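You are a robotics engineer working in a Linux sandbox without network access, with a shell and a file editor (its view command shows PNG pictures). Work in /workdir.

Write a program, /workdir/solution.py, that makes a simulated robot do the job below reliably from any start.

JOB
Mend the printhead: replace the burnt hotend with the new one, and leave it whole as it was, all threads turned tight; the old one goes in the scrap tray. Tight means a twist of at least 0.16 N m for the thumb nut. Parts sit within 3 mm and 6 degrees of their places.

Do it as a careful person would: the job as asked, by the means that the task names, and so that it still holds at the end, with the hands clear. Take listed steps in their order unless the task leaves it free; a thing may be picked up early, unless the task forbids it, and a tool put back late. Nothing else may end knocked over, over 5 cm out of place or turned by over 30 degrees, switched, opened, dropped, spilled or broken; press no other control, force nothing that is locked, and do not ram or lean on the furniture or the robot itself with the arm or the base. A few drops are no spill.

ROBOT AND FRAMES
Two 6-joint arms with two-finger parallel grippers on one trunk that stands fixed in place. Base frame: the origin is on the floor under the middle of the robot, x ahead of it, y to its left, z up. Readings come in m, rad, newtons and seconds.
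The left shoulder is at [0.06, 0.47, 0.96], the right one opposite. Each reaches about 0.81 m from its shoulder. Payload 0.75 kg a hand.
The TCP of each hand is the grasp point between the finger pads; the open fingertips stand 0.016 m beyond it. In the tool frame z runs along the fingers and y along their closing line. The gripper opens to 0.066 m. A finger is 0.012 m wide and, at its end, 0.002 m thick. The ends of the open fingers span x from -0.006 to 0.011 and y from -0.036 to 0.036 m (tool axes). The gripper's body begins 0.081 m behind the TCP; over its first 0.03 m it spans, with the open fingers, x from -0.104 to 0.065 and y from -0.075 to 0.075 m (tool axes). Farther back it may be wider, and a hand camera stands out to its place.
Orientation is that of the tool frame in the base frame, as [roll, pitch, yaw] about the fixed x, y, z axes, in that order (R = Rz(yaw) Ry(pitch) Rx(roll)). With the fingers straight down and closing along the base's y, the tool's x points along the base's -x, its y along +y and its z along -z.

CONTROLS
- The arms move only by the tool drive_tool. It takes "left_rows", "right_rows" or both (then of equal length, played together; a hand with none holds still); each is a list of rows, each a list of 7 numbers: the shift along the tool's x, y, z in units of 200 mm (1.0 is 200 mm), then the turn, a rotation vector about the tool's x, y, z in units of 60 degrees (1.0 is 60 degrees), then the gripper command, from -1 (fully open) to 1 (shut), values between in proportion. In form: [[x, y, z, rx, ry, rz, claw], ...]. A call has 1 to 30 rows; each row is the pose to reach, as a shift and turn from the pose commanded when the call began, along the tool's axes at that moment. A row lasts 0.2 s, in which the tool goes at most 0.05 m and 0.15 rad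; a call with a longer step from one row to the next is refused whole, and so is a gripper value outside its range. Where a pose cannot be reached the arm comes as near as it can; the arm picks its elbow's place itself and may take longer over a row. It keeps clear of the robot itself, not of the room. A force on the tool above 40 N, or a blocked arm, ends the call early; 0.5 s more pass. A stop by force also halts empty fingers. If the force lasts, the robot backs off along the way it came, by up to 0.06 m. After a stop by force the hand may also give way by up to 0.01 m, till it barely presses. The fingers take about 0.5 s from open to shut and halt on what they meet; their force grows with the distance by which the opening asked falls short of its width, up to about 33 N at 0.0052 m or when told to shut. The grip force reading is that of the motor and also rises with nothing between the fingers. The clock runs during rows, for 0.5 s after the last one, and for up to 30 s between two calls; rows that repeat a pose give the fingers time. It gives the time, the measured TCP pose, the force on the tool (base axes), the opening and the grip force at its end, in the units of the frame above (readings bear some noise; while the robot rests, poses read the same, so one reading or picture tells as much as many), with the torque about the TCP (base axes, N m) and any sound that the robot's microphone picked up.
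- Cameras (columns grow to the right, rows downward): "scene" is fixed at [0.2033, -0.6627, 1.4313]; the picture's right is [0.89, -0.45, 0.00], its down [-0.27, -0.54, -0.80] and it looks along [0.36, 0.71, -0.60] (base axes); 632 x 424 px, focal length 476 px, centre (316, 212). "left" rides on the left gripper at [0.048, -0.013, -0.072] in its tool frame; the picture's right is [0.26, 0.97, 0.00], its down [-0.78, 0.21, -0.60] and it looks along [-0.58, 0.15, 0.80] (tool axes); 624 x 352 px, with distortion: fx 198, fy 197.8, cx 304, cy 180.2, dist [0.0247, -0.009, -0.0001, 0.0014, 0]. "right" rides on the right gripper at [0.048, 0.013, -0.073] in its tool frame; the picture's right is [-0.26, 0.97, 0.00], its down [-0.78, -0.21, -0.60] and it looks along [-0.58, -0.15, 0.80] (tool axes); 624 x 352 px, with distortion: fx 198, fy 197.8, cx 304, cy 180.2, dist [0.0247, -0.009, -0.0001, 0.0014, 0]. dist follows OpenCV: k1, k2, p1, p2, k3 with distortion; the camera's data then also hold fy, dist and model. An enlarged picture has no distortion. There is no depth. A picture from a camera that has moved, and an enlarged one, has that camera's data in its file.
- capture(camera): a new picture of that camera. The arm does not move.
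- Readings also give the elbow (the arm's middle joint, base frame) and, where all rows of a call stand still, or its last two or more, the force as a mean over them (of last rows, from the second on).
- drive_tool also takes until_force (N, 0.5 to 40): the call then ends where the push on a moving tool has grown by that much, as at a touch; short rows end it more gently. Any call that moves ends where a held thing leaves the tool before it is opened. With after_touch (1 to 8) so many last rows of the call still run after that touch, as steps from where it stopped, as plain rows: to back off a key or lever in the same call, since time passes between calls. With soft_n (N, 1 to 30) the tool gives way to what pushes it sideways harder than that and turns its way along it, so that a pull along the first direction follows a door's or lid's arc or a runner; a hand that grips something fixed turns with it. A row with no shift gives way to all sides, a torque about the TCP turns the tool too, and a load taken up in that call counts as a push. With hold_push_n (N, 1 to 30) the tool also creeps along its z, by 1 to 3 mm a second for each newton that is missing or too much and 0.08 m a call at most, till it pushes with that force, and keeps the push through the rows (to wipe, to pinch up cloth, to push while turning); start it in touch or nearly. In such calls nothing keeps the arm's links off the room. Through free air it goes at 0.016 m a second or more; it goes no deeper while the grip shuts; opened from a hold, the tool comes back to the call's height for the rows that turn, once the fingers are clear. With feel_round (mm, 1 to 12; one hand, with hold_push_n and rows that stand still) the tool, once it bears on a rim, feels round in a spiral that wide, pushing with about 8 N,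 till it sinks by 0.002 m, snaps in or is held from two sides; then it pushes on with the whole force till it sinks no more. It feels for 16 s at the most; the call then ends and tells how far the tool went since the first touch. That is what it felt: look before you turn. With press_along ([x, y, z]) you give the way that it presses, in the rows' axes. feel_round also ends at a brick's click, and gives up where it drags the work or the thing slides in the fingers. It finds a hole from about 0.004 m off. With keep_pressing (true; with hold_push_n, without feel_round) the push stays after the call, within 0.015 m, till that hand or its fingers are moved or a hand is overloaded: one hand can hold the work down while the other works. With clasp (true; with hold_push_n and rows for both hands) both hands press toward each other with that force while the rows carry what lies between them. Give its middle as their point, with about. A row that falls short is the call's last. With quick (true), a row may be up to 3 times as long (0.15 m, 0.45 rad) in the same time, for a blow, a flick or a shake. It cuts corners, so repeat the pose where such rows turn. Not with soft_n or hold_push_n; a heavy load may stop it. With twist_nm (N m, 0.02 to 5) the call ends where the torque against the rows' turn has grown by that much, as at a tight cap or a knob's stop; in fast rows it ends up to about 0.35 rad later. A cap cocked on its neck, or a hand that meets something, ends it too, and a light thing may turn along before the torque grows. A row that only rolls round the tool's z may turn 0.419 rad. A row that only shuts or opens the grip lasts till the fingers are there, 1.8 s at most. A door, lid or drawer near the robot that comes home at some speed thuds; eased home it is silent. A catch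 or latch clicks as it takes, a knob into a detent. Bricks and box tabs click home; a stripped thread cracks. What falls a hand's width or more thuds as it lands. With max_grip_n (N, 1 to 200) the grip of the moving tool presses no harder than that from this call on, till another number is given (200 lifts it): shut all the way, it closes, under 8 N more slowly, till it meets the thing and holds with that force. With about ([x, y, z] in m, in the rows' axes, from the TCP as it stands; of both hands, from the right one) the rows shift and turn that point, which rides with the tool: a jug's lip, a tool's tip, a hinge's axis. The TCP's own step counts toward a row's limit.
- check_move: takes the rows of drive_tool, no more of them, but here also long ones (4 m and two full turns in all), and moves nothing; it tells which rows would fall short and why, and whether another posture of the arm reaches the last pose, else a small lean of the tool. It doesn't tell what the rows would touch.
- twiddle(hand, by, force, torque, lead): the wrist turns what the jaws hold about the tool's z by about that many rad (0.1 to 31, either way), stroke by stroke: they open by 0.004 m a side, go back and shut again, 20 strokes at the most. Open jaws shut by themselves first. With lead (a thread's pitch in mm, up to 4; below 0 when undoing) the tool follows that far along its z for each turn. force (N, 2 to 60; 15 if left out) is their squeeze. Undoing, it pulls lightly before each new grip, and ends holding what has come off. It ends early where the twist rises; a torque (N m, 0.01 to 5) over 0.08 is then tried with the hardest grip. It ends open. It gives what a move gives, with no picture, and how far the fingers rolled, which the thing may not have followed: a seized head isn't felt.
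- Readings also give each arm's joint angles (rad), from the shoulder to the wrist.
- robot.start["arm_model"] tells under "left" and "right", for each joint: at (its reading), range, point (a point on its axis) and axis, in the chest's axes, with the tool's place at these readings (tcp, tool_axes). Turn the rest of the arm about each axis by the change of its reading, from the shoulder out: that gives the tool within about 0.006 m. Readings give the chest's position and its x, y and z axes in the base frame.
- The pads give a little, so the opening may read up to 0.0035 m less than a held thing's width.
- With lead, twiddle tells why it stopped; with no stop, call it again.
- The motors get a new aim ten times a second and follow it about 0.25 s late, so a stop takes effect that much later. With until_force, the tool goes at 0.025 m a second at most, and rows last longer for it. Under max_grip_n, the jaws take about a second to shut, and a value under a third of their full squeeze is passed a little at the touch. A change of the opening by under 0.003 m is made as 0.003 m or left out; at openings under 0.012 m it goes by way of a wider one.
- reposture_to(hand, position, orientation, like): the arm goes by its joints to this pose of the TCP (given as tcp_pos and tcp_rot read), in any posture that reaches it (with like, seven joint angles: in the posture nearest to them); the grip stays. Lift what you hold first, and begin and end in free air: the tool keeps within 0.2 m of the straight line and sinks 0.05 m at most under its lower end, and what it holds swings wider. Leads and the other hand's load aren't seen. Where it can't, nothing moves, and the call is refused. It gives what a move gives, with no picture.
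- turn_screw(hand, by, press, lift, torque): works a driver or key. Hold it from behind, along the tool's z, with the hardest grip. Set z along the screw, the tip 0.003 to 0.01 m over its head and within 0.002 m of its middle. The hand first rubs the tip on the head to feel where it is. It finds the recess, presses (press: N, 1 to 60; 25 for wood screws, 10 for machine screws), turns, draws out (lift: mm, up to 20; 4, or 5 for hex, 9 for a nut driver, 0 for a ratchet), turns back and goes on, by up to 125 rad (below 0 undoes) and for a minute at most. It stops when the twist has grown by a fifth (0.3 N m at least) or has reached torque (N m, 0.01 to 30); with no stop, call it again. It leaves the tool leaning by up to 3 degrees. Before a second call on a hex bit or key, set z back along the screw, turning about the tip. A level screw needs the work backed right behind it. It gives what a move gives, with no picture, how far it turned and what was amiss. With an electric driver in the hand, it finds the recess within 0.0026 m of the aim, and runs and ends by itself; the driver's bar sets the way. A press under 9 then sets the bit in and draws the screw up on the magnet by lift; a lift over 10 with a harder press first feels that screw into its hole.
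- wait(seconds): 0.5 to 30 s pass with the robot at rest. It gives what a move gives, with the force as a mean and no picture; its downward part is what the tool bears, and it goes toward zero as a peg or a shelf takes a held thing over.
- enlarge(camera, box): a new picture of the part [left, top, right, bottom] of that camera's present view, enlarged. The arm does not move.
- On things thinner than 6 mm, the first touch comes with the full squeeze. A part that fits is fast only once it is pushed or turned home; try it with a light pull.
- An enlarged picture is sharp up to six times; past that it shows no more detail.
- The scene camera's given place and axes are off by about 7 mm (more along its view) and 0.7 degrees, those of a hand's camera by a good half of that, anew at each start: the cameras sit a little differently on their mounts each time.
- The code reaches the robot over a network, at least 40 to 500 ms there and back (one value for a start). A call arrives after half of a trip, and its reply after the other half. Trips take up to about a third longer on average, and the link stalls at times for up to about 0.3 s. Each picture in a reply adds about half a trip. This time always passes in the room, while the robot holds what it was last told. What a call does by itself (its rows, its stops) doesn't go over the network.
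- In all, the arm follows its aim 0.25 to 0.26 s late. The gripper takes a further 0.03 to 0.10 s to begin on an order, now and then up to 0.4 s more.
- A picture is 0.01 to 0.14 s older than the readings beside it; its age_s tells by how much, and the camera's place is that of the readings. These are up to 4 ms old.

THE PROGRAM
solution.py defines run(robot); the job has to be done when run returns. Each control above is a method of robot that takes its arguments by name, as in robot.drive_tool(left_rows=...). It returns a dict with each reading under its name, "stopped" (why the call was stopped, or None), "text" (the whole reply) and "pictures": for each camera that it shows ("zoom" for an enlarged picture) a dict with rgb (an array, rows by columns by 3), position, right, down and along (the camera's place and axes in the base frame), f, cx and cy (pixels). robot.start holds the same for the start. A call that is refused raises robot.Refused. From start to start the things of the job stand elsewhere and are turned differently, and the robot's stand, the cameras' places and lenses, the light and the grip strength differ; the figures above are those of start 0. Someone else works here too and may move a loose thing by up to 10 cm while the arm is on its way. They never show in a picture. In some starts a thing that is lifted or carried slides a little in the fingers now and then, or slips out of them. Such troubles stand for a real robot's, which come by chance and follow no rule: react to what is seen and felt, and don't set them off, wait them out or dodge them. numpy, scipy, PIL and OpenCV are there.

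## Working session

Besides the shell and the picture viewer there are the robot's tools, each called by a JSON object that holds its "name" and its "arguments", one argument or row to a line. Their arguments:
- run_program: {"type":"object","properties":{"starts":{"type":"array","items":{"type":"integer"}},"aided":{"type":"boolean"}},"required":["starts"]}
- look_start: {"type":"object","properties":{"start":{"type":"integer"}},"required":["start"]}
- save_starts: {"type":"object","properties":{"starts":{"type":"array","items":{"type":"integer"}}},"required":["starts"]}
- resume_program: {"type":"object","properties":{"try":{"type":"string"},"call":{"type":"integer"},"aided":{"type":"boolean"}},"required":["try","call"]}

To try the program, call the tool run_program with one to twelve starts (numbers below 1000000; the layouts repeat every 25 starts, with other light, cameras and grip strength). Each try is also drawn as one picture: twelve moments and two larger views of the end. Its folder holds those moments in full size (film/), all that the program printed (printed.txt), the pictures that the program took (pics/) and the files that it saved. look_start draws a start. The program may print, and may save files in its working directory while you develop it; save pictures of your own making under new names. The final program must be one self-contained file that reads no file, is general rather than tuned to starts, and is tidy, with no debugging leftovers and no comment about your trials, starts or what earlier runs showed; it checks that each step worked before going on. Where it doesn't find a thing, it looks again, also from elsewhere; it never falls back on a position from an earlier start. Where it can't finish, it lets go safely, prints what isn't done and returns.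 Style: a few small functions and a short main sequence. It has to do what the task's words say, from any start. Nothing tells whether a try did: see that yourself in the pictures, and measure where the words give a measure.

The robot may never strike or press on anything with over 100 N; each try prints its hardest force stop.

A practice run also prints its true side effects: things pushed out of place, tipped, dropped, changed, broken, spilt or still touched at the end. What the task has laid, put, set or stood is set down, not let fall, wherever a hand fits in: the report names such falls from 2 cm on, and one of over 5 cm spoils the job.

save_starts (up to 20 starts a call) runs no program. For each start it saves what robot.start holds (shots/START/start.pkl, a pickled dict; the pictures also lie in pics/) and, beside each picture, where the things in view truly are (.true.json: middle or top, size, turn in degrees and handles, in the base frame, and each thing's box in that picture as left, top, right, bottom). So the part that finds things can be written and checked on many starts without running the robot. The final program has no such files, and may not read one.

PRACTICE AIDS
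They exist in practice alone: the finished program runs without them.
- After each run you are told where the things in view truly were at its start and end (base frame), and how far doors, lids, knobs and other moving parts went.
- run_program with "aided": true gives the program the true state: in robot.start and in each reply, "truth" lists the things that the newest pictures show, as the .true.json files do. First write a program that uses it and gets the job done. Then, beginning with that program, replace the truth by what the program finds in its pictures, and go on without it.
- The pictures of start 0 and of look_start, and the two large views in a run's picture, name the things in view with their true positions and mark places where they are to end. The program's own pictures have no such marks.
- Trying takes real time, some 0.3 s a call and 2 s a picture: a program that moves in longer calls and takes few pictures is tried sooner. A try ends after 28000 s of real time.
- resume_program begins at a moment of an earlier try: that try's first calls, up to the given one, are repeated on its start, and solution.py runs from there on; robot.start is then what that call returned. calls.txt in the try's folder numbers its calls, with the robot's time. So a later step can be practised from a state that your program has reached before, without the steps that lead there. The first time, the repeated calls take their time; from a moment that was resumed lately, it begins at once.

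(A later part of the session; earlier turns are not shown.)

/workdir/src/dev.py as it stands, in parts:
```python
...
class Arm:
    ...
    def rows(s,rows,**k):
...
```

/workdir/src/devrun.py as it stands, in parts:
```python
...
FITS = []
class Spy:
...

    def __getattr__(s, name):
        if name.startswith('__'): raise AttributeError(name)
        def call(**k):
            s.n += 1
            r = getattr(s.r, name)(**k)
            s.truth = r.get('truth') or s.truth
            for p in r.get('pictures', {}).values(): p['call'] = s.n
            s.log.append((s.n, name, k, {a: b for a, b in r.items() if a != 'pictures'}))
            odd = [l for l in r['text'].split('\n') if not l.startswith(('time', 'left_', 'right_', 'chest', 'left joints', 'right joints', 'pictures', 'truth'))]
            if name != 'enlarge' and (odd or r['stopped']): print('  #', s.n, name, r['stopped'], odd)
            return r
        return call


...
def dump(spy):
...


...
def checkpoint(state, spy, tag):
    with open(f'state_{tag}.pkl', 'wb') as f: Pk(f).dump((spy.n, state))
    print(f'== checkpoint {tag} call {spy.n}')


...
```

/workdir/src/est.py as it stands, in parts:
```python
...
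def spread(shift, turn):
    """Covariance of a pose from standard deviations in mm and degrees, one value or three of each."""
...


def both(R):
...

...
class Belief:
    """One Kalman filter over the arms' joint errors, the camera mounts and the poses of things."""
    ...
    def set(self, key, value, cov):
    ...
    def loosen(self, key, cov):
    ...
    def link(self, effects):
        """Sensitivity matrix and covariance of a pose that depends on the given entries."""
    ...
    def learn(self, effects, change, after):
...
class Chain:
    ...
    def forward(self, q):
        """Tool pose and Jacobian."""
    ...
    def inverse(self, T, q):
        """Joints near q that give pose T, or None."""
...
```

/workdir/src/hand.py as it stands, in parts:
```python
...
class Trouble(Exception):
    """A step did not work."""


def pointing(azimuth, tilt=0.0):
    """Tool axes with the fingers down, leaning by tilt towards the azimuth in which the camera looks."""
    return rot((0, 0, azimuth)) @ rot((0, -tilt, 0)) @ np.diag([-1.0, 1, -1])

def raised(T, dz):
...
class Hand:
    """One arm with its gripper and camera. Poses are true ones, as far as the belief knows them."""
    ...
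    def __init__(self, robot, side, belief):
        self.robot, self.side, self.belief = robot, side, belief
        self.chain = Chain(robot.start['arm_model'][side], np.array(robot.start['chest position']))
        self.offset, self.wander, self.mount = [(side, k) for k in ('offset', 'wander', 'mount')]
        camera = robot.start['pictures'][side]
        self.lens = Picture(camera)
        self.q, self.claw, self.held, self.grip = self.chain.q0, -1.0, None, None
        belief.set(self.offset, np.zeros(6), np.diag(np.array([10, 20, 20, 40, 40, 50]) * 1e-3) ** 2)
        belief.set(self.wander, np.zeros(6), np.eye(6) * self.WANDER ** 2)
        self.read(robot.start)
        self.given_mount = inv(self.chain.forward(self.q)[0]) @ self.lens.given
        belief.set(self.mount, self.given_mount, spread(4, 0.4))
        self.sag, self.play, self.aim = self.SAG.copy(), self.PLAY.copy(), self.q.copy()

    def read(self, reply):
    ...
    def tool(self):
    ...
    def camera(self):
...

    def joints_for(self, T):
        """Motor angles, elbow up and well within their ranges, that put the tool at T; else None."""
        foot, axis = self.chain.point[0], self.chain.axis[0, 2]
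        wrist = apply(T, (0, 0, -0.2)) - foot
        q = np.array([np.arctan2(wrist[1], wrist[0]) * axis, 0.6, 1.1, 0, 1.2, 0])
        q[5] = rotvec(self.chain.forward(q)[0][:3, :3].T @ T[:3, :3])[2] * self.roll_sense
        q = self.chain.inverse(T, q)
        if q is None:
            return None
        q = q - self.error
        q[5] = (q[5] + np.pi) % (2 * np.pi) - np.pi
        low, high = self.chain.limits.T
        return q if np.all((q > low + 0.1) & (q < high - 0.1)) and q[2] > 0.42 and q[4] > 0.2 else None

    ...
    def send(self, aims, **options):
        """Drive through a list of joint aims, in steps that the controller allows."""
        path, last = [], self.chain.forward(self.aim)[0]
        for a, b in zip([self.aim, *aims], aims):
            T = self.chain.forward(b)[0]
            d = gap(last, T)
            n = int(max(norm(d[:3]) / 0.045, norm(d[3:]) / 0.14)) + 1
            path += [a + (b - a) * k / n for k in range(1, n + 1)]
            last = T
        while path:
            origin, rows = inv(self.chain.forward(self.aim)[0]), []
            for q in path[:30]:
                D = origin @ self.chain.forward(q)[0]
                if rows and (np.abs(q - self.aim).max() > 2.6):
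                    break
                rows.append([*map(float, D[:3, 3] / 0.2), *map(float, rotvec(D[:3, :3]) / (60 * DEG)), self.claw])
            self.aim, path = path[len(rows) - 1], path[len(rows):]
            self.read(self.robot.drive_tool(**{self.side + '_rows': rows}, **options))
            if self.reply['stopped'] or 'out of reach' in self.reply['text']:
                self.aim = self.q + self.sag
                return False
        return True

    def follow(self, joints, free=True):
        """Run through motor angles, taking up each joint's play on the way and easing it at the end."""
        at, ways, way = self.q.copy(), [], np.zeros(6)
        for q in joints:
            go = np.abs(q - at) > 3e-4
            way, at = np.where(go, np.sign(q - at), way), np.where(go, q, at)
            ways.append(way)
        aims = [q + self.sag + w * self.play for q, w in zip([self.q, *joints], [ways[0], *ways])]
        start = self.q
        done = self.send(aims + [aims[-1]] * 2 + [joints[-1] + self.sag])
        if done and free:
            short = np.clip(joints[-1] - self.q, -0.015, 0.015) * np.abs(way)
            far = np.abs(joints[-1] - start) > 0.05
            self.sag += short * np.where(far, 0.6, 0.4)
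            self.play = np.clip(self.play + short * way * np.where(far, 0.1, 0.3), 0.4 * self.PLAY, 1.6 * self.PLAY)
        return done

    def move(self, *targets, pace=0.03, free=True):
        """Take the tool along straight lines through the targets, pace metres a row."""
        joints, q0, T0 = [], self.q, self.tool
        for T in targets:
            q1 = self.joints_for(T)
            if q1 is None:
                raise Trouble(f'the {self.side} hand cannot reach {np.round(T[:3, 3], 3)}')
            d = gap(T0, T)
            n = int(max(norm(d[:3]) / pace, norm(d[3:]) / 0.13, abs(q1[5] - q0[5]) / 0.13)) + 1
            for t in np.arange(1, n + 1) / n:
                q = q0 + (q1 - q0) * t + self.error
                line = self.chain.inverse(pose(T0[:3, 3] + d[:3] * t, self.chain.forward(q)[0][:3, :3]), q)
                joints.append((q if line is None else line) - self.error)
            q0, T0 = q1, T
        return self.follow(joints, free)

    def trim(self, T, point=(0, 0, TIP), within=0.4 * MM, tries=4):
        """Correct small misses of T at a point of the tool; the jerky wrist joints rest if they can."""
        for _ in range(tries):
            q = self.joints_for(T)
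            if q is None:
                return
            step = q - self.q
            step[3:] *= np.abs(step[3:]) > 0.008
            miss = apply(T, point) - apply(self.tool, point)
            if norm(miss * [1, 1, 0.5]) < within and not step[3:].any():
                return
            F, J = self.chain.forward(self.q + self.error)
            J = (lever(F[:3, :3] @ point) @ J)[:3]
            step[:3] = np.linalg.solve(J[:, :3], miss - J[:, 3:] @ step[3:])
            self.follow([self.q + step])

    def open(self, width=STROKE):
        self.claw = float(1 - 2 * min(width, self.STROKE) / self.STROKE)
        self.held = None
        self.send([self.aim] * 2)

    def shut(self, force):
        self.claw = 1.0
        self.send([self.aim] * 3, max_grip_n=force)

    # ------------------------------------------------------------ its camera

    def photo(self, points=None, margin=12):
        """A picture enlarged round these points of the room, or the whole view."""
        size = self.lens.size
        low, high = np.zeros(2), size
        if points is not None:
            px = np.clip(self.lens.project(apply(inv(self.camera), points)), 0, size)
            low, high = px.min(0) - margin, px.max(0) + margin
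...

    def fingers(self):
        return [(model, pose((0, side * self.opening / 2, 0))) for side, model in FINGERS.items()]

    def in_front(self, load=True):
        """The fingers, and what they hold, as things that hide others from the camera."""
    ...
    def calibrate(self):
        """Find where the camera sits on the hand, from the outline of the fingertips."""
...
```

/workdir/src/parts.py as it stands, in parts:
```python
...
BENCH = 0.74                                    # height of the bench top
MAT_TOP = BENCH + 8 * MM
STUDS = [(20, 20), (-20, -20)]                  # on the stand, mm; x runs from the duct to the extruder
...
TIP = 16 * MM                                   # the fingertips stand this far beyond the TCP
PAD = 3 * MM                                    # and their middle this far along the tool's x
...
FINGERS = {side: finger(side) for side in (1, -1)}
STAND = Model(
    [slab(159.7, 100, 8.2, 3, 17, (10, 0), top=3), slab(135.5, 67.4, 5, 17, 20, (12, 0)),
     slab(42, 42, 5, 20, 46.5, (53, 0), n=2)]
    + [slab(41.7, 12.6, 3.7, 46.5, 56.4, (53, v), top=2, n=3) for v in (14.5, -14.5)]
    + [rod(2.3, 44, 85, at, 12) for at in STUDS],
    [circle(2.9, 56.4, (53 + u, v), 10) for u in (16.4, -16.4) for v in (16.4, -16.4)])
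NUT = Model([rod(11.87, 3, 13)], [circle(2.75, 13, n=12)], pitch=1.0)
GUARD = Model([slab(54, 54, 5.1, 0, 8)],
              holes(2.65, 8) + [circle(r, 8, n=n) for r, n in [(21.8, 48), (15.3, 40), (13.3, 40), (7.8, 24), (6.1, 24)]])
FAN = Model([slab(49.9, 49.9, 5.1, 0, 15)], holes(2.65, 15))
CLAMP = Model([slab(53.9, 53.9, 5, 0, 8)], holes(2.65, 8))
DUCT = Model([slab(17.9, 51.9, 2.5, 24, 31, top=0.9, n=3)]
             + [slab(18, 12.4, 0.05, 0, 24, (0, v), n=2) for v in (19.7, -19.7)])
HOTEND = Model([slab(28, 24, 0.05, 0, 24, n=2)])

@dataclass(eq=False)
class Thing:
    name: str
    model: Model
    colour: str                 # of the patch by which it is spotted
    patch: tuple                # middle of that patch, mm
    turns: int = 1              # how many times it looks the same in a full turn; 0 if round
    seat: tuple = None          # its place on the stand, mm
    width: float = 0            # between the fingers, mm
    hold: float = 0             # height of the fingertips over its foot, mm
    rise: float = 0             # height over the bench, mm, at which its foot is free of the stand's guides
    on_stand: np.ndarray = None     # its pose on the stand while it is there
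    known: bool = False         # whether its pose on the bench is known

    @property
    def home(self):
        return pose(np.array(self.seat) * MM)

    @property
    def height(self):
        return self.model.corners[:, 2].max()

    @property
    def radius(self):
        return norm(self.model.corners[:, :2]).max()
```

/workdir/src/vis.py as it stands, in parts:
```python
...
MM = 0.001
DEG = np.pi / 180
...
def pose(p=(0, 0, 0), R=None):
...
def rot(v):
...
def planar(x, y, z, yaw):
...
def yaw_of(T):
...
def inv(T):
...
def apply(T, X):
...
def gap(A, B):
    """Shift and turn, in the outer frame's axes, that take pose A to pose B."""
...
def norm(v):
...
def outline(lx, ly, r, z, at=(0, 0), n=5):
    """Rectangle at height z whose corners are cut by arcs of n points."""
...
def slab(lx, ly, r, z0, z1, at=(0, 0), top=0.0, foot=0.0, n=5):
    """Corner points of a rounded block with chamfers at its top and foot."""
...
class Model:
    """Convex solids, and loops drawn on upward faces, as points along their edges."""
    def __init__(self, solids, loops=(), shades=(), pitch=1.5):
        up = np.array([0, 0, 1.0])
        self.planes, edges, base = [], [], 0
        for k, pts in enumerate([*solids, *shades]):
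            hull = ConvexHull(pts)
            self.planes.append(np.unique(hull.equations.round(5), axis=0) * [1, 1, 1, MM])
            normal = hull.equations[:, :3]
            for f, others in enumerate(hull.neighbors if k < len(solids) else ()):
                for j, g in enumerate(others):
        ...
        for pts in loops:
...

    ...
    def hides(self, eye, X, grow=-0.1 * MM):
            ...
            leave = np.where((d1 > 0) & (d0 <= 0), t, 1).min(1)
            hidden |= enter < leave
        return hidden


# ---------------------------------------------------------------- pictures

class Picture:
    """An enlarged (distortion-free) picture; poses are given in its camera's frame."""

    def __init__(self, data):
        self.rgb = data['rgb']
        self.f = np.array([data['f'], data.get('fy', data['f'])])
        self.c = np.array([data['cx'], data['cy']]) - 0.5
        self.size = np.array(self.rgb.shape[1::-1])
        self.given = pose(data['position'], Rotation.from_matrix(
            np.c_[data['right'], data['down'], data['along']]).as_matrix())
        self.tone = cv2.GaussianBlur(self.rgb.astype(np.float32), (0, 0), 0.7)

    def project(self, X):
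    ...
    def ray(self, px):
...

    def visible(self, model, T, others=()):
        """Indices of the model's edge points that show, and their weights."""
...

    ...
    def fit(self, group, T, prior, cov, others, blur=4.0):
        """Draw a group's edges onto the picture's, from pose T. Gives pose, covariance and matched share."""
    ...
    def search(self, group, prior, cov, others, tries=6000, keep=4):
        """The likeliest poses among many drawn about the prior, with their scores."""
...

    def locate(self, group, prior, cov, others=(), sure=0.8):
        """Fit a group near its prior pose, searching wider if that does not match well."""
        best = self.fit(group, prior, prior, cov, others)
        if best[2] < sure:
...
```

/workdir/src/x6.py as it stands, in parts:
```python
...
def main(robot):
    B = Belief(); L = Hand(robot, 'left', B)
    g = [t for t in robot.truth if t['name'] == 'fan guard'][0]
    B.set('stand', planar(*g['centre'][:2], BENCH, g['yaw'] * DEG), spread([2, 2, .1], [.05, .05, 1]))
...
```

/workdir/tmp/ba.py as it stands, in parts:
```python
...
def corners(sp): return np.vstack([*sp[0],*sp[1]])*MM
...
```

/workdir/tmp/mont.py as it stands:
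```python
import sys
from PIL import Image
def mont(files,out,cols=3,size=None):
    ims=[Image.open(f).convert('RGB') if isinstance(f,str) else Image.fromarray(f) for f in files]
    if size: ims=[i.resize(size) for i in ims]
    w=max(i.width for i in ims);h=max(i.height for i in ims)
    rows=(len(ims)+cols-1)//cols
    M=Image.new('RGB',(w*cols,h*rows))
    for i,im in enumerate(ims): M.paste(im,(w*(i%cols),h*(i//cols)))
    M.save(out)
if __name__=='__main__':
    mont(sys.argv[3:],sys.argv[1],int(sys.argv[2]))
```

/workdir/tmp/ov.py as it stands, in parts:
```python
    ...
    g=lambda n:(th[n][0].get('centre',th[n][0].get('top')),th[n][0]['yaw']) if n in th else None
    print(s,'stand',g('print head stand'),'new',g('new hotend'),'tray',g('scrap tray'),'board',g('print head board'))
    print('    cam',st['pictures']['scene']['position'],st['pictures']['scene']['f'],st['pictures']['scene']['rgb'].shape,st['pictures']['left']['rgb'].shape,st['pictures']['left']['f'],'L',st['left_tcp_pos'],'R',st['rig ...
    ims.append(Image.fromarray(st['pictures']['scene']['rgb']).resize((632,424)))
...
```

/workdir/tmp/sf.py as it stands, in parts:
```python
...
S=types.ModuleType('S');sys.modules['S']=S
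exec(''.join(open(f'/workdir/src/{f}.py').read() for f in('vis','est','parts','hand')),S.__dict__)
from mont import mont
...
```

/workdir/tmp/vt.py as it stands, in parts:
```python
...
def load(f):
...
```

```bash
cd /workdir; cp -r src src_v1; python3 - <<'EOF'
s=open('src/vis.py').read()
s=s.replace('''            hidden |= enter < leave
        return hidden
''','''            hidden |= enter < leave
        return hidden

    def holds(self, X, grow):
        """Whether any of the points X lies within grow of this model."""
        return any(np.any((X @ planes[:, :3].T + planes[:, 3]).max(1) < grow) for planes in self.planes)


def touching(these, those, margin):
    """Whether two lists of posed models come within margin of each other."""
    for a, A in these:
        for b, B in those:
            T = inv(B) @ A
            if b.holds(apply(T, a.points[::4]), margin) or a.holds(apply(inv(T), b.points[::4]), margin):
                return True
    return False
''')
s=s.replace('''    def visible(self, model, T, others=()):''','''    def patches(self, colour, others, grow=5):
        """Middles and areas, in pixels, of the patches of a colour that the other things do not cover."""
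        mask = colour(*self.tone.transpose(2, 0, 1) / np.median(self.tone)).astype(np.uint8)
        for model, T, _ in others:
            for solid in model.solids:
                px = np.clip(self.project(apply(T, solid)), -9999, 9999).astype(np.int32)
                cv2.fillConvexPoly(mask, cv2.convexHull(px), 0)
                cv2.polylines(mask, [cv2.convexHull(px)], True, 0, grow)
        mask = cv2.morphologyEx(mask, cv2.MORPH_OPEN, np.ones((2, 2)))
        count, label = cv2.connectedComponents(cv2.dilate(mask, np.ones((grow, grow))))
        return [np.argwhere((label == k) & (mask > 0))[:, ::-1] for k in range(1, count)]

    def visible(self, model, T, others=()):''')
s=s.replace("Middles and areas, in pixels, of the patches","The pixels of each of the patches")
s=s.replace("        self.planes, edges, base = [], [], 0\n","        self.solids = [pts * MM for pts in [*solids, *shades]]\n        self.planes, edges, base = [], [], 0\n")
open('src/vis.py','w').write(s)

s=open('src/parts.py').read()
i=s.index('@dataclass')
s=s[:i].rstrip('\n')+'''
TRAY = Model([slab(106, 96, 5, 0, 28)])
PALM = Model([slab(170, 150, 20, -130, -81, (-20, 0), n=3), slab(50, 70, 5, -100, -58, (50, 0), n=2)], pitch=2.5)

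COLOURS = {
    'red': lambda r, g, b: (r > 3 * g) & (r > 2.5 * b) & (r > 0.3),
    'warm': lambda r, g, b: (r > 2.2 * b) & (g > 1.3 * b) & (r > 0.3),
    'teal': lambda r, g, b: (g > 1.6 * r) & (g > 0.9 * b) & (g > 0.15),
    'blue': lambda r, g, b: (b > 1.25 * r) & (b > 1.05 * g) & (b > 0.2),
    'dark': lambda r, g, b: (r + g + b < 1.2) & (b < 1.3 * r),
    'grey': lambda r, g, b: b < 1.15 * r,
}


@dataclass(eq=False)
class Thing:
    name: str
    model: Model
    colour: str                 # of the patch by which it is spotted
    patch: tuple                # middle of that patch, mm
    turns: int = 1              # how many times it looks the same in a full turn; 0 if round
    seat: tuple = None          # its place on the stand, mm
    width: float = 0            # between the fingers, mm
    hold: tuple = None          # where the fingertips go, mm
    rise: float = 0             # height over the bench, mm, at which its foot is free of the stand's guides
    on_stand: np.ndarray = None     # its pose on the stand while it is there
    known: bool = False         # whether its pose on the bench is known

    @property
    def home(self):
        return pose(np.array(self.seat) * MM)

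    @property
    def height(self):
        return self.model.corners[:, 2].max()

    @property
    def radius(self):
        return norm(self.model.corners[:, :2]).max()
'''
open('src/parts.py','w').write(s)

s=open('src/hand.py').read()
s=s.replace("self.q, self.claw, self.held, self.grip = self.chain.q0, -1.0, None, None","self.q, self.claw, self.held, self.held_at = self.chain.q0, -1.0, None, None")
s=s.replace('''    def joints_for(self, T):''','''    @property
    def grip(self):
        """Pose of the held thing in the tool's frame."""
        return self.belief[self.mount] @ self.held_at

    def joints_for(self, T):''')
s=s.replace('''            self.read(self.robot.drive_tool(**{self.side + '_rows': rows}, **options))
            if self.reply['stopped'] or 'out of reach' in self.reply['text']:
                self.aim = self.q + self.sag
                return False
        return True
''','''            self.drive(rows, **options)

    def drive(self, rows, **options):
        self.read(self.robot.drive_tool(**{self.side + '_rows': rows}, **options))
        stopped = self.reply['stopped'] or ('out of reach' in self.reply['text'] and 'out of reach')
        if stopped:
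            self.aim = self.q.copy()
            raise Stopped(stopped)

    def roll(self, to, step=0.41, **options):
        """Set the fingers, then turn the last joint alone to this angle."""
        turn = (to - self.aim[5]) * self.roll_sense
        self.aim = np.r_[self.aim[:5], to]
        self.drive([[0, 0, 0, 0, 0, float(a / (60 * DEG)), self.claw]
                    for a in np.linspace(0, turn, int(abs(turn) / step) + 2)], **options)
''')
s=s.replace('''    """A step did not work."""
''','''    """A step did not work."""


class Stopped(Trouble):
    """The controller ended a move early."""
''')
s=s.replace('''        done = self.send(aims + [aims[-1]] * 2 + [joints[-1] + self.sag])
        if done and free:''','''        self.send(aims + [aims[-1]] * 2 + [joints[-1] + self.sag])
        if free:''')
s=s.replace('''1.6 * self.PLAY)
        return done
''','''1.6 * self.PLAY)
''')
s=s.replace('''    def move(self, *targets, pace=0.03, free=True):
        """Take the tool along straight lines through the targets, pace metres a row."""''','''    def move(self, *targets, pace=0.03, free=True, floor=lambda p: 0):
        """Take the tool along straight lines through the targets, pace metres a row, but not under the floor."""''')
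s=s.replace('''                line = self.chain.inverse(pose(T0[:3, 3] + d[:3] * t, self.chain.forward(q)[0][:3, :3]), q)
''','''                p = T0[:3, 3] + d[:3] * t
                if T is not targets[-1]:
                    p[2] = max(p[2], floor(p) * (T is not targets[0]))
                line = self.chain.inverse(pose(p, self.chain.forward(q)[0][:3, :3]), q)
''')
s=s.replace("        return self.follow(joints, free)\n","        self.follow(joints, free)\n")
s=s.replace("def trim(self, T, point=(0, 0, TIP), within=0.4 * MM, tries=4):","def trim(self, T, point=(0, 0, TIP), within=0.4 * MM, tries=4, free=True):")
s=s.replace("            self.follow([self.q + step])\n","            self.follow([self.q + step], free)\n")
i=s.index("    def open(self, width=STROKE):"); j=s.index("    # ------------------------------------------------------------ its camera")
s=s[:i]+'''    def spread_to(self, width):
        """The fingers go to this opening with the next move."""
        self.claw, self.held = float(1 - 2 * min(width, self.STROKE) / self.STROKE), None

    def open(self, width=STROKE):
        self.spread_to(width)
        self.send([self.aim] * 2)

    def shut(self, force):
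        self.claw = 1.0
        self.send([self.aim] * 2, max_grip_n=force)

    def hold(self, thing, T):
        """Note that the thing, last seen at T, is now between the fingers."""
        grip = inv(self.tool) @ T
        across = grip[:3, :3][:, np.abs(grip[1, :3]).argmax()] if thing.turns else np.array([0, 1.0, 0])
        grip = pose(R=rot(np.cross(across, (0, np.sign(across[1]), 0)))) @ grip
        grip[1, 3] -= apply(grip, np.array(thing.hold) * MM)[1]
        self.held, self.held_at = thing, inv(self.belief[self.mount]) @ grip

    def grips(self, thing):
        return abs(self.opening - (thing.width - 1.5) * MM) < 3 * MM

    def shape(self, T, opening):
        """The hand's solids with the tool at T."""
        return [(PALM, T)] + [(model, T @ A) for model, A in self.fingers(opening)]

    def vantage(self, point, distance, turn=0.0):
        """A tool pose from which the camera has a free view of the point."""
        way = np.subtract(point, self.chain.point[0])
        for tilt in np.arange(0, 60, 10) * DEG:
            R = pointing(np.arctan2(way[1], way[0]) + turn, tilt)
            T = pose(point - R @ (self.given_mount[:3, 3] + np.array([-0.2, 0, 0.98]) * distance), R)
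            if self.joints_for(T) is not None:
                return T
        return None

'''+s[j:]
s=s.replace('''    def fingers(self):
        return [(model, pose((0, side * self.opening / 2, 0))) for side, model in FINGERS.items()]
''','''    def fingers(self, opening=None):
        return [(model, pose((0, side * (opening or self.opening) / 2, 0))) for side, model in FINGERS.items()]

    def on_plane(self, picture, px, z):
        """Where the rays through these pixels meet the height z."""
        C = self.camera
        rays = picture.ray(px) @ C[:3, :3].T
        return C[:3, 3] + rays * (z - C[2, 3]) / np.minimum(rays[..., 2:], -0.05)
''')
s=s.rstrip('\n')+'''

    def check_load(self):
        """Measure how the held thing sits in the fingers."""
        model = self.held.model
        picture = self.photo(apply(self.tool @ self.grip, model.corners))
        to_camera = both(self.belief[self.mount][:3, :3].T)
        for slack in (1, 4):
            cov = to_camera @ spread(np.array([1.5 * slack, 0.4, slack]), np.array([0.7, 2 * slack, 0.7])) @ to_camera.T
            T, _, match = picture.locate([(model, pose())], self.held_at, cov, self.in_front(load=False))
            if match > 0.7:
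                self.held_at = T
                return True
        return False
'''
open('src/hand.py','w').write(s)
EOF
cat > src/job.py <<'EOF'


# ---------------------------------------------------------------- what stands on the bench

class Bench:
    """The things of the job, and how the hands' cameras find and follow them."""

    LIMITS = np.array([(0.39, -0.55), (0.76, 0.62)])
    LOOKOUTS = {'left': [(0.53, 0.36), (0.58, 0.1), (0.5, 0.52)], 'right': [(0.6, -0.3), (0.55, -0.05)]}

    def __init__(self):
        self.belief, self.mat = Belief(), np.zeros((0, 2), np.float32)
        self.stand = Thing('stand', STAND, 'red', (53, 0, 56))
        self.tray = Thing('scrap tray', TRAY, 'red', (0, 0, 15), 2)
        self.nuts = [Thing('thumb nut', NUT, 'warm', (0, 0, 11), 0, (*at, 75), 24, (-3, 0, 4), 85) for at in STUDS]
        self.stack = [Thing('fan guard', GUARD, 'warm', (0, 0, 7), 4, (0, 0, 67), 54, (0, 0, 2), 85),
                      Thing('fan', FAN, 'dark', (0, 0, 12), 4, (0, 0, 52), 50, (0, 0, 5), 85),
                      Thing('clamp plate', CLAMP, 'warm', (0, 0, 7), 4, (0, 0, 44), 54, (0, 0, 2), 85),
                      Thing('air duct', DUCT, 'teal', (0, 0, 25), 2, (-39, 0, 20), 52, (0, 0, 20), 40)]
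        self.old = Thing('burnt hotend', HOTEND, 'dark', (0, 0, 18), 1, (0, 0, 20), 24, (-3, 0, 19.5), 44)
        self.new = Thing('new hotend', HOTEND, 'grey', (0, 0, 18), 1, (0, 0, 20), 24, (-3, 0, 19.5), 44)
        for part in [*self.nuts, *self.stack, self.old]:
            part.on_stand = part.home
        self.things = [self.stand, self.tray, *self.nuts, *self.stack, self.old, self.new]

    def carrier(self, thing):
        return thing if thing.on_stand is None else self.stand

    def where(self, thing):
        return self.belief[thing] if thing.on_stand is None else self.belief[self.stand] @ thing.on_stand

    def group(self, thing):
        riders = [t for t in self.things if thing is self.stand and t.on_stand is not None]
        return [(thing.model, pose())] + [(t.model, t.on_stand) for t in riders]

    def standing(self, but=None):
        """Models and poses of what is known to stand on the bench."""
        return [(t.model, self.where(t)) for t in self.things if self.carrier(t).known and but not in (t, self.carrier(t))]

    def hiding(self, hand, thing):
        """What may hide the thing from this hand's camera."""
        return hand.in_front() + [(model, inv(hand.camera) @ T, 0.8 * MM) for model, T in self.standing(thing)]

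    def inside_mat(self, p):
        return cv2.pointPolygonTest(self.mat * 1000, (p[0] * 1000, p[1] * 1000), True) * MM if len(self.mat) else -1

    def level(self, p):
        return MAT_TOP if self.inside_mat(p) > 0 else BENCH

    def note(self, thing, T, shift, turn):
        """Enter a thing as standing level, at about this pose."""
        self.belief.set(thing, planar(*T[:3, 3], yaw_of(T)), spread(np.array([shift, shift, 0.15]), np.array([0.05, 0.05, turn])))
        thing.known, thing.on_stand = True, None

    def nudged(self, thing, shift=0.7, turn=0.5):
        self.belief.loosen(self.carrier(thing), spread(np.array([shift, shift, 0]), np.array([0, 0, turn])))

    def match(self, hand, picture, thing, start=None):
        """Fit the thing to the picture and, if it fits, learn from that."""
        T = self.belief[thing]
        effects, prior = hand.effects(T, thing), inv(hand.camera) @ T
        view = self.group(thing), prior, self.belief.link(effects)[1], self.hiding(hand, thing)
        T, cov, match = picture.locate(*view, start=start)
        if match > 0.75:
            self.belief.learn(effects, gap(prior, T), cov)
        return match > 0.75

    def look(self, hand, thing):
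        """Refine a thing's pose from a close picture. If it is not there, it is no longer known."""
        thing = self.carrier(thing)
        picture = hand.photo(np.vstack([apply(self.belief[thing] @ A, m.corners) for m, A in self.group(thing)]))
        for shift in (3, 8, 0):
            if self.match(hand, picture, thing):
                return
            self.nudged(thing, shift, shift)
        thing.known = False
        raise Trouble(f'the {thing.name} is not where it was')

    def recognise(self, hand, thing, spot):
        """Try whether the patch of colour at this spot belongs to the thing, turned any way."""
        reach = thing.radius * np.array([(1, 0, 0), (-1, 0, 0), (0, 1, 0), (0, -1, 0)])
        picture = hand.photo(spot + 1.1 * reach + norm(thing.patch[:2]) * MM * reach / thing.radius)
        to_camera, group, others = inv(hand.camera), self.group(thing), self.hiding(hand, thing)
        last = yaw_of(self.belief[thing]) if thing in self.belief.value else 0
        R = both(to_camera[:3, :3])
        cov = R @ spread(np.array([4, 4, 6]), np.array([2.5, 2.5, 8 if thing.turns else 0.1])) @ R.T
        found = []
        for yaw in last + np.arange(-180, 180, 15) [::1] / (thing.turns or 1) * DEG if thing.turns == 1 else \
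                last + np.arange(-180 / (thing.turns or 24), 180 / (thing.turns or 24), 15) * DEG:
            T = to_camera @ planar(*spot, yaw) @ pose(-np.array(thing.patch) * MM)
            found += [(score, T, hit) for score, hit in picture.search(group, T, cov, others, 2400, 1)]
        fits = [picture.fit(group, hit, T, cov, others) for _, T, hit in sorted(found, key=lambda f: -f[0])[:4]]
        T, _, match = max(fits, key=lambda f: f[2], default=(None, None, 0))
        if match < 0.8:
            return False
        seen = hand.camera @ T
        self.note(thing, planar(*seen[:2, 3], self.level(seen[:2, 3]), yaw_of(seen)), 30, 10)
        thing.known = self.match(hand, picture, thing, T)
        return thing.known

    def survey(self, hand, thing):
        """Spots on the bench that have the thing's colour and could be it. Also notes the mat."""
        picture = hand.photo()
        others = self.hiding(hand, thing)
        blue = max(picture.patches(COLOURS['blue'], hand.in_front()), key=len, default=[])
        if len(blue) > 1500:
            points = hand.on_plane(picture, blue, MAT_TOP)[:, :2].astype(np.float32)
            self.mat = cv2.convexHull(np.vstack([self.mat, points[points[:, 0] < self.LIMITS[1, 0]]]))[:, 0]
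        spots = []
        for px in picture.patches(COLOURS[thing.colour], others):
            spot = hand.on_plane(picture, px.mean(0), BENCH + thing.patch[2] * MM)
            spot = hand.on_plane(picture, px.mean(0), self.level(spot) + thing.patch[2] * MM)
            size = np.sqrt(len(px)) * apply(inv(hand.camera), spot)[2] / picture.f[0]
            if np.all((spot[:2] > self.LIMITS[0] - 0.02) & (spot[:2] < self.LIMITS[1])) and 0.01 < size < 3 * thing.radius:
                spots.append(spot)
        return spots

    def find(self, hand, thing):
        """Search for a thing, first where it was last, then all over this hand's part of the bench."""
        places = ([self.belief[thing][:2, 3]] if thing in self.belief.value else []) + self.LOOKOUTS[hand.side]
        if thing is self.new:
            places.sort(key=lambda p: -self.inside_mat(p))
        for turn in (0, 0.8, -0.8):
            for place in places:
                T = hand.vantage(np.r_[place, BENCH], 0.34, turn)
                if T is not None:
                    self.travel(hand, T)
                    for spot in sorted(self.survey(hand, thing), key=lambda p: norm(p[:2] - places[0]))[:4]:
                        if self.recognise(hand, thing, spot):
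                            return
        raise Trouble(f'the {thing.name} is nowhere to be seen')

    # ------------------------------------------------------------ free ways and places

    def travel(self, hand, T, pace=0.035):
        """Go to T, as low as what stands in the way allows."""
        points = np.vstack([np.zeros((1, 3))] + [apply(A, model.points[::3]) for model, A in self.standing()])
        under = TIP if not hand.held else max(TIP, hand.tool[2, 3] - apply(hand.tool @ hand.grip, hand.held.model.corners)[:, 2].min())

        def floor(p):
            tops = points[:, 2] - 2 * np.maximum(0, norm(points[:, :2] - p[:2]) - 0.05)
            return max(tops.max(), MAT_TOP) + 12 * MM + under

        ends = [raised(A, max(0, floor(A[:3, 3]) - A[2, 3])) for A in (hand.tool, T)]
        hand.move(*ends, T.copy(), pace=pace, floor=floor)

    def fits(self, hand, tool, thing, margin):
        """Whether the hand, opened for the thing, can stand at this pose."""
        return (hand.joints_for(tool) is not None and hand.joints_for(raised(tool, 0.04)) is not None
                and not touching(hand.shape(tool, span(thing)), self.standing(self.carrier(thing)), margin))

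    def free_place(self, hand, near, yaws):
        """The nearest place to set the held thing down, with room for the hand."""
        thing, shoulder = hand.held, hand.chain.point[0][:2]
        low, high = self.LIMITS + np.array([[1], [-1]]) * (thing.radius + 0.005)
        grid = np.mgrid[low[0]:high[0]:0.01, low[1]:high[1]:0.01].reshape(2, -1).T
        for p in grid[np.argsort(norm(grid - near) + 0.5 * norm(grid - shoulder))[:1200]]:
            if abs(self.inside_mat(p)) > thing.radius + 0.012:
                for yaw in yaws:
                    T = planar(*p, self.level(p), yaw)
                    if (not touching([(thing.model, T)], self.standing(), 22 * MM)
                            and self.fits(hand, T @ inv(hand.grip), thing, 16 * MM)):
                        return T
        raise Trouble(f'there is no room for the {thing.name}')


def span(thing):
    return min((thing.width + 14) * MM, Hand.STROKE)


def grasp(thing, azimuth, tilt=0.0):
    """Tool pose, in the thing's frame, with the middle of the fingertips at its hold."""
    x, y, z = np.array(thing.hold) * MM
    if not thing.turns:
        return pose((0, 0, z), pointing(azimuth, tilt)) @ pose((0, 0, -TIP))
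    return pose((x, y, z + 5 * MM * np.sin(tilt)), pointing(azimuth, tilt)) @ pose((-PAD, 0, -TIP))


# ---------------------------------------------------------------- taking and setting down

def reach_round(bench, hand, thing, grip):
    """Bring the open fingers down on both sides of the thing."""
    hand.spread_to(span(thing))
    clear = thing.height - thing.hold[2] * MM
    bench.travel(hand, raised(bench.where(thing) @ grip, clear + 20 * MM))
    bench.look(hand, thing)
    hand.move(raised(bench.where(thing) @ grip, clear + 4 * MM), pace=0.012)
    hand.trim(raised(bench.where(thing) @ grip, clear + 4 * MM), within=1.5 * MM)
    hand.move(bench.where(thing) @ grip, pace=0.008)
    hand.trim(bench.where(thing) @ grip, within=0.7 * MM)


def pinch(bench, hand, thing, force):
    hand.shut(force)
    if not hand.grips(thing):
        raise Trouble(f'the fingers did not close on the {thing.name}')
    hand.hold(thing, bench.where(thing))


def draw_off(bench, hand, thing):
    """Lift the held part straight off the stand."""
    hand.move(raised(hand.tool, (thing.rise - thing.seat[2] + 8) * MM), pace=0.008, free=False)
    thing.on_stand, thing.known = None, False
    bench.nudged(bench.stand)
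    bench.look(hand, bench.stand)


def set_down(bench, hand, T):
    """Stand the held thing at pose T and let go."""
    thing = hand.held
    bench.travel(hand, raised(T, 8 * MM) @ inv(hand.grip))
    hand.check_load()
    hand.move(raised(T, -1.5 * MM) @ inv(hand.grip), pace=0.005, free=False)
    bench.note(thing, planar(*(hand.tool @ hand.grip)[:2, 3], T[2, 3], yaw_of(hand.tool @ hand.grip)), 1.5, 1.5)
    hand.open(span(thing))
    hand.move(raised(hand.tool, thing.height - thing.hold[2] * MM + 20 * MM), pace=0.015)
    bench.look(hand, thing)


def park(bench, hand):
    yaw = yaw_of(hand.tool @ hand.grip)
    set_down(bench, hand, bench.free_place(hand, bench.belief[bench.stand][:2, 3], [yaw]))


# ---------------------------------------------------------------- the thumb nuts

SWING = 2.8                                     # the wrist rolls from this angle to its opposite


def centre_on(bench, hand, nut, within):
    """Bring the wrist's axis, at its present roll, back over the nut's stud."""
    T = bench.where(nut) @ grasp(nut, yaw_of(inv(bench.where(nut)) @ hand.tool) + np.pi)
    hand.trim(T, within=within)


def undo_nut(bench, hand, nut):
    reach_round(bench, hand, nut, grasp(nut, np.pi))
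    for stroke in range(16):
        hand.spread_to(34 * MM)
        hand.roll(-SWING)
        hand.claw = 1.0
        hand.roll(SWING, max_grip_n=22 if stroke == 0 else 15)
        if not hand.grips(nut):
            raise Trouble('the fingers lost the thumb nut')
        if stroke >= 6:
            start = hand.tool
            hand.move(raised(start, 5 * MM), free=False)
            if hand.tool[2, 3] - start[2, 3] > 2.5 * MM:
                hand.hold(nut, raised(bench.where(nut), 4.8 * MM + hand.tool[2, 3] - start[2, 3]))
                return
            hand.move(start, free=False)
    raise Trouble('the thumb nut does not come off')
EOF
python3 - <<'EOF'
s=open('/workdir/src/vis.py').read()
s=s.replace('''    def locate(self, group, prior, cov, others=(), sure=0.8):
        """Fit a group near its prior pose, searching wider if that does not match well."""
        best = self.fit(group, prior, prior, cov, others)''','''    def locate(self, group, prior, cov, others=(), sure=0.8, start=None):
        """Fit a group near its prior pose, searching wider if that does not match well."""
        best = self.fit(group, prior if start is None else start, prior, cov, others)''')
open('/workdir/src/vis.py','w').write(s)
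s=open('/workdir/src/job.py').read()
a=s.index("        for yaw in last + np.arange(-180, 180, 15) [::1]"); b=s.index("            T = to_camera @ planar(*spot, yaw)")
s=s[:a]+"        half = 180 / (thing.turns or 24)\n        for yaw in last + np.arange(-half, half, 15) * DEG:\n"+s[b:]
open('/workdir/src/job.py','w').write(s)
EOF
cat > b.sh <<'EOF'
#!/bin/bash
cd /workdir; cat src/vis.py src/est.py src/parts.py src/hand.py src/job.py "$@" > solution.py; python3 -c "import solution"
EOF
sed -i "s/('vis','est','parts','hand')/('vis','est','parts','hand','job')/" tmp/sf.py; ./b.sh
```

```text
(no output)
```

```bash
cd /workdir; python3 - <<'EOF'
s=open('src/hand.py').read()
s=s.replace('''                if T is not targets[-1]:
                    p[2] = max(p[2], floor(p) * (T is not targets[0]))
''','''                if norm(d[:2]) > 5 * MM:
                    p[2] = max(p[2], floor(p))
''')
s=s.replace('''        grip = pose(R=rot(np.cross(across, (0, np.sign(across[1]), 0)))) @ grip
        grip[1, 3] -= apply(grip, np.array(thing.hold) * MM)[1]
''','''        hold = np.array(thing.hold) * MM
        R = rot(np.cross(across, (0, np.sign(across[1]), 0))) @ grip[:3, :3]
        grip = pose(apply(grip, hold) * [1, 0, 1] - R @ hold, R)
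''')
open('src/hand.py','w').write(s)
s=open('src/job.py').read()
s=s.replace("24, (-3, 0, 4), 85) for","24, (0, 0, 4), 85) for")
s=s.replace('''        ends = [raised(A, max(0, floor(A[:3, 3]) - A[2, 3])) for A in (hand.tool, T)]
        hand.move(*ends, T.copy(), pace=pace, floor=floor)''','''        up, over = (raised(A, max(0, floor(A[:3, 3]) - A[2, 3])) for A in (hand.tool, T))
        hand.move(*[up][:int(up[2, 3] > hand.tool[2, 3])], over, T, pace=pace, floor=floor)''')
s=s.replace('''    def inside_mat(self, p):
        return cv2.pointPolygonTest(self.mat * 1000, (p[0] * 1000, p[1] * 1000), True) * MM if len(self.mat) else -1

    def level(self, p):
        return MAT_TOP if self.inside_mat(p) > 0 else BENCH

''','')
s=s.replace("self.belief, self.mat = Belief(), np.zeros((0, 2), np.float32)","self.belief, self.mat = Belief(), None")
s=s.replace("planar(*seen[:2, 3], self.level(seen[:2, 3]), yaw_of(seen))","planar(*seen[:2, 3], spot[2] - thing.patch[2] * MM, yaw_of(seen))")
a=s.index("    def survey(self"); b=s.index("            size = np.sqrt(len(px))")
s=s[:a]+'''    def survey(self, hand, thing):
        """Spots on the bench that have the thing's colour and could be it."""
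        picture = hand.photo()
        mat, spots = Mat(hand, picture), []
        for px in picture.patches(COLOURS[thing.colour], self.hiding(hand, thing)):
            spot = hand.on_plane(picture, px.mean(0), BENCH + thing.patch[2] * MM)
            spot = hand.on_plane(picture, px.mean(0), mat.level(spot) + thing.patch[2] * MM)
'''+s[b:]
s=s.replace('''        if thing is self.new:
            places.sort(key=lambda p: -self.inside_mat(p))
''','')
s=s.replace("def find(self, hand, thing):","def find(self, hand, thing, first=0):")
s=s.replace("if thing in self.belief.value else []) + self.LOOKOUTS[hand.side]","if thing in self.belief.value else []) + self.LOOKOUTS[hand.side][first:]")
s=s.replace("abs(self.inside_mat(p))","abs(self.mat.depth(p))").replace("self.level(p), yaw)","self.mat.level(p), yaw)")
s=s.replace('''class Bench:
''','''class Mat:
    """The outline of the blue mat, as far as one picture shows it."""

    def __init__(self, hand, picture):
        blue = max(picture.patches(COLOURS['blue'], hand.in_front()), key=len, default=[])
        self.seen = len(blue) > 1500
        if self.seen:
            self.rim = cv2.convexHull((hand.on_plane(picture, blue, MAT_TOP)[:, :2] / MM).astype(np.float32))

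    def depth(self, p):
        """How far inside the mat a place is; below 0 if outside."""
        return cv2.pointPolygonTest(self.rim, (p[0] / MM, p[1] / MM), True) * MM if self.seen else -1

    def level(self, p):
        return MAT_TOP if self.depth(p) > 0 else BENCH


class Bench:
''')
s=s.replace('''    yaw = yaw_of(hand.tool @ hand.grip)
    set_down(bench, hand, bench.free_place(hand, bench.belief[bench.stand][:2, 3], [yaw]))''','''    stand = bench.belief[bench.stand]
    yaw = yaw_of(hand.tool @ hand.grip) + yaw_of(stand) - yaw_of(hand.tool)
    set_down(bench, hand, bench.free_place(hand, stand[:2, 3], [yaw]))''')
open('src/job.py','w').write(s)

s=open('src/devrun.py').read()
s+='''

def truth(robot, name):
    return [t for t in robot.truth or [] if name.split()[-1] in t['name'] and (name.split()[-1] not in ('fan', 'hotend') or t['name'].endswith(name))]


def report(robot, bench, thing):
    T = bench.where(thing)
    c = apply(T, (0.01 * (thing is bench.stand), 0, thing.height / 2))
    ts = sorted(truth(robot, thing.name), key=lambda t: norm(np.array(t.get('centre', t.get('top'))) - c))
    print('   ', thing.name, 'at', c * 1000, round(yaw_of(T) / DEG, 1), '| true', *[(t.get('centre', t.get('top')), t['yaw'], t.get('tilt')) for t in ts[:1]])


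_match = Bench.match
def _m(self, hand, picture, thing, start=None):
    ok = _match(self, hand, picture, thing, start); f = FITS[-1]
    d = gap(f['prior'], f['T']); R = hand.camera[:3, :3]
    print(f"  match {hand.robot.n} {thing.name} {f['match']:.2f}", R @ d[:3] * 1000, R @ d[3:] / DEG, f'f={picture.f[0]:.0f}')
    return ok
Bench.match = _m
_cl = Hand.check_load
def _c(self):
    g = self.grip; ok = _cl(self); d = gap(g, self.grip)
    print(f"  load {self.robot.n} {self.held.name} {FITS[-1]['match']:.2f}", d[:3] * 1000, d[3:] / DEG, 'open', self.opening)
    return ok
Hand.check_load = _c
_sv = Bench.survey
def _s(self, hand, thing):
    spots = _sv(self, hand, thing); print('  survey', hand.robot.n, thing.name, [(p * 1000).round() for p in spots]); return spots
Bench.survey = _s
SHOTS = []


def shoot(hand, points, tag):
    pic = hand.photo(points)
    SHOTS.append(dict(tag=tag, call=pic.call, data=pic.data, camera=hand.camera, tool=hand.tool, opening=hand.opening, mount=hand.belief[hand.mount], truth=hand.robot.truth))
    pickle.dump(SHOTS, open('shots.pkl', 'wb'))
    return pic


def refresh(bench):
    for t, f in zip(bench.things, Bench().things):
        for k in ('model', 'colour', 'patch', 'turns', 'seat', 'width', 'hold', 'rise'): setattr(t, k, getattr(f, k))
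'''
s=s.replace("print(f'== checkpoint {tag} call {spy.n}')","print(f'== checkpoint {tag} call {spy.n} time {spy.time}')")
s=s.replace("            s.truth = r.get('truth') or s.truth\n","            s.truth = r.get('truth') or s.truth; s.time = r.get('time') or s.time\n")
s=s.replace("    def __getattr__(s, name):","    time = 0\n\n    def __getattr__(s, name):")
open('src/devrun.py','w').write(s)
EOF
cat > src/x10.py <<'EOF'


def main(robot):
    bench = Bench(); B = bench.belief
    L, R = Hand(robot, 'left', B), Hand(robot, 'right', B)
    bench.travel(R, R.vantage(np.r_[0.6, -0.3, BENCH], 0.3)); print('cal', R.calibrate(), FITS[-1]['match'])
    shoot(R, None, 'right')
    bench.travel(L, L.vantage(np.r_[0.56, 0.55, BENCH], 0.25)); print('cal', L.calibrate(), FITS[-1]['match'])
    bench.find(L, bench.stand); report(robot, bench, bench.stand)
    for turn in (-0.8, 1.2):
        bench.travel(L, L.vantage(apply(B[bench.stand], (0, 0, 0.04)), 0.22, turn)); bench.look(L, bench.stand)
    report(robot, bench, bench.stand)
    bench.travel(L, L.vantage(np.r_[0.5, 0.12, BENCH], 0.34)); bench.mat = Mat(L, shoot(L, None, 'mat'))
    print(bench.mat.rim[:, 0].round())
    t = truth(robot, 'new hotend') or [x for x in robot.start['truth'] if x['name'] == 'new hotend']
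    c = np.array(t[0]['centre']); box = c + np.array([(.04, 0, 0), (-.04, 0, 0), (0, .045, 0), (0, -.045, 0)])
    for dist, turn in [(0.34, 0), (0.2, 0), (0.2, -0.9), (0.22, 0.9)]:
        T = L.vantage(c, dist, turn)
        if T is not None:
            bench.travel(L, T); shoot(L, None if dist > 0.3 else box, 'new')
    checkpoint((bench, L, R), robot, 'ready')
    for k, nut in enumerate(bench.nuts):
        undo_nut(bench, L, nut); draw_off(bench, L, nut); L.check_load()
        park(bench, L); report(robot, bench, nut)
    checkpoint((bench, L, R), robot, 'nuts')
    for part in bench.stack:
        reach_round(bench, L, part, grasp(part, np.pi)); pinch(bench, L, part, 15); print('open', L.opening)
        z = L.tool[2, 3]; draw_off(bench, L, part); print('rose', (L.tool[2, 3] - z) * 1000); report(robot, bench, bench.stand); L.check_load()
        try: park(bench, L)
        except Trouble as t: print('TROUBLE', t); part.known = True
        report(robot, bench, part)
        checkpoint((bench, L, R), robot, part.name.split()[-1])
EOF
./b.sh src/devrun.py src/x10.py
```

```text
(no output)
```

```bash
cd /workdir; ls shots/0 shots/0/pics; cat > tmp/mock.py <<'EOF'
"kinematic mock: perfect arms, truth instead of pictures"
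import sys,pickle,json,glob,time
sys.path.insert(0,'/workdir/tmp')
from sf import S
globals().update({k:v for k,v in S.__dict__.items() if not k.startswith('__')})
def layout(n):
    out={}
    for f in glob.glob(f'/workdir/shots/{n}/pics/*.true.json'):
        j=json.load(open(f)); j=j['things'] if isinstance(j,dict) and 'things' in j else j
        for t in j: out[t['name']]=t
    return out
class Mock:
    def __init__(s,n):
        s.start=pickle.load(open(f'/workdir/shots/{n}/start.pkl','rb')); s.r=dict(s.start,text='',stopped=None); s.t=0; s.calls=0; s.hands={}; s.width=0;s.log=[]
    def drive_tool(s,left_rows=None,right_rows=None,**k):
        side='left' if left_rows else 'right'; rows=left_rows or right_rows; h=s.hands[side]
        assert len(rows)<=30
        q=h.aim.copy(); T=h.chain.forward(q)[0]
        ja=np.zeros(7); ja[h.chain.index]=q
        s.r=dict(s.r); s.r[side+'_tcp_pos']=T[:3,3]; s.r[side+'_tcp_rot']=Rotation.from_matrix(T[:3,:3]).as_euler('xyz'); s.r[side+'_joint angles']=ja
        s.r[side+'_opening']=max(s.width,(1-rows[-1][6])/2*0.066); s.t+=0.7+0.2*len(rows); s.calls+=1; s.r['time']=s.t
        return s.r
Hand.SAG=np.zeros(6); Hand.PLAY=np.zeros(6)+1e-6
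def setup(n):
    m=Mock(n); b=Bench(); L,R=Hand(m,'left',b.belief),Hand(m,'right',b.belief); m.hands=dict(left=L,right=R)
    t=layout(n)
    return m,b,L,R,t
def true_mat(t):
    mt=Mat.__new__(Mat); mt.seen=True; g=t['print head board']
    mt.rim=(apply(planar(*g['centre'],g['yaw']*DEG),outline(540,300,1,0,n=2)*MM)[:,:2]/MM).astype(np.float32)[:,None]
    return mt
Bench.look=lambda *a:None
Hand.check_load=lambda *a:True
Hand.grips=lambda *a:True
if __name__=='__main__':
  for n in range(25):
    m,b,L,R,t=setup(n); t0=time.time()
    if 'print head stand' not in t or 'print head board' not in t: print(n,'no truth',list(t)); continue
    g=t['print head stand']; b.note(b.stand,planar(*g['centre'][:2],BENCH,g['yaw']*DEG)@pose((-.01,0,0)),1,1); b.mat=true_mat(t)
    try:
        b.travel(R,R.vantage(np.r_[0.6,-0.3,BENCH],0.3)); b.travel(L,L.vantage(np.r_[0.56,0.55,BENCH],0.25))
        for turn in (-0.8,1.2): b.travel(L,L.vantage(apply(b.belief[b.stand],(0,0,.04)),.22,turn))
        b.travel(L,L.vantage(np.r_[0.5,0.12,BENCH],0.34))
        for p in b.nuts+b.stack:
            if p in b.nuts: undo_nut(b,L,p)
            else: reach_round(b,L,p,grasp(p,np.pi)); pinch(b,L,p,15)
            draw_off(b,L,p); park(b,L)
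        print(n,np.round(g['centre'][:2],2),g['yaw'],[tuple((b.where(p)[:2,3]*100).round().astype(int).tolist()) for p in b.nuts+b.stack],round(m.t),m.calls,round(time.time()-t0,1))
    except Trouble as e: print(n,np.round(g['centre'][:2],3),g['yaw'],'TROUBLE',e,p.name)
EOF
python3 tmp/mock.py
```

```text
shots/0:
pics
start.pkl

shots/0/pics:
000_left.json
000_left.png
000_left.true.json
000_right.json
000_right.png
000_right.true.json
000_scene.json
000_scene.png
000_scene.true.json
0 [0.48 0.36] -95.0 [(41, 50), (47, 50), (54, 49), (43, 24), (59, 40), (42, 54)] 237 87 0.8
1 [0.56 0.34] -92.0 [(44, 37), (45, 32), (45, 43), (54, 47), (44, 25), (45, 49)] 236 87 0.8
2 no truth ['print head stand', 'new hotend', 'clamp plate', 'heat sink fan', 'fan guard', 'air duct', 'thumb nut', 'burnt hotend', 'scrap tray']
3 [0.49 0.3 ] -74.0 [(41, 42), (47, 44), (43, 49), (59, 37), (55, 44), (42, 18)] 236 87 0.8
4 [0.46 0.28] -81.0 [(41, 42), (48, 42), (56, 35), (44, 48), (58, 27), (48, 17)] 237 87 0.8
5 [0.56 0.28] -99.0 [(45, 33), (45, 28), (47, 39), (44, 22), (57, 41), (47, 45)] 236 87 0.8
6 [0.5 0.3] -84.0 [(42, 42), (48, 44), (43, 49), (55, 44), (61, 34), (44, 18)] 238 87 0.9
7 [0.58 0.31] -109.0 [(47, 37), (46, 32), (50, 43), (44, 26), (60, 44), (42, 45)] 237 87 0.8
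8 [0.58 0.36] -66.0 [(45, 36), (46, 44), (48, 30), (52, 48), (43, 51), (51, 24)] 237 87 1.0
9 [0.51 0.3 ] -127.0 [(41, 38), (45, 41), (49, 45), (43, 20), (57, 41), (42, 49)] 237 87 0.8
10 [0.53 0.27] -91.0 [(41, 31), (42, 36), (46, 41), (55, 41), (43, 16), (42, 26)] 237 87 0.8
11 [0.52 0.36] -66.0 [(42, 46), (41, 32), (49, 49), (44, 26), (60, 44), (42, 53)] 236 87 0.8
12 [0.47 0.36] -106.0 [(41, 50), (48, 49), (43, 22), (55, 47), (58, 34), (42, 54)] 238 87 0.8
13 [0.5  0.29] -90.0 [(43, 42), (49, 43), (43, 48), (56, 42), (62, 32), (45, 17)] 237 87 1.0
14 [0.5 0.3] -70.0 [(41, 42), (47, 44), (43, 49), (59, 37), (55, 44), (42, 21)] 238 87 0.7
15 [0.48 0.4 ] -55.0 [(41, 52), (41, 31), (49, 55), (55, 50), (45, 26), (42, 58)] 237 87 0.7
16 [0.53 0.38] -90.0 [(41, 48), (41, 41), (46, 52), (43, 28), (55, 52), (42, 36)] 236 87 0.8
17 [0.51 0.29] -65.0 [(41, 39), (41, 25), (48, 42), (43, 19), (59, 38), (42, 46)] 235 87 0.8
18 [0.56 0.35] -118.0 [(45, 41), (43, 36), (48, 46), (43, 28), (57, 49), (50, 24)] 237 87 0.8
19 [0.57 0.38] -130.0 [(45, 43), (49, 47), (43, 33), (52, 52), (49, 26), (42, 49)] 238 87 0.9
20 [0.52 0.28] -100.0 [(41, 38), (41, 33), (48, 42), (57, 41), (43, 50), (45, 18)] 237 87 0.8
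21 [0.58 0.28] -105.0 [(47, 33), (46, 28), (49, 39), (45, 22), (58, 42), (49, 45)] 235 87 0.9
22 [0.57 0.37] -74.0 [(44, 37), (44, 43), (49, 48), (47, 31), (58, 51), (49, 25)] 236 87 0.9
23 [0.57 0.45] -119.0 [(47, 51), (45, 46), (43, 39), (51, 56), (50, 33), (42, 56)] 239 87 0.9
24 [0.52 0.34] -64.0 [(42, 45), (41, 31), (49, 48), (44, 25), (59, 44), (42, 51)] 236 87 0.8
```

```bash
cd /workdir; sed -i 's/(thing.radius + 0.005)/(thing.radius + 0.015)/' src/job.py; ./b.sh src/devrun.py src/x10.py
```

```text
(no output)
```

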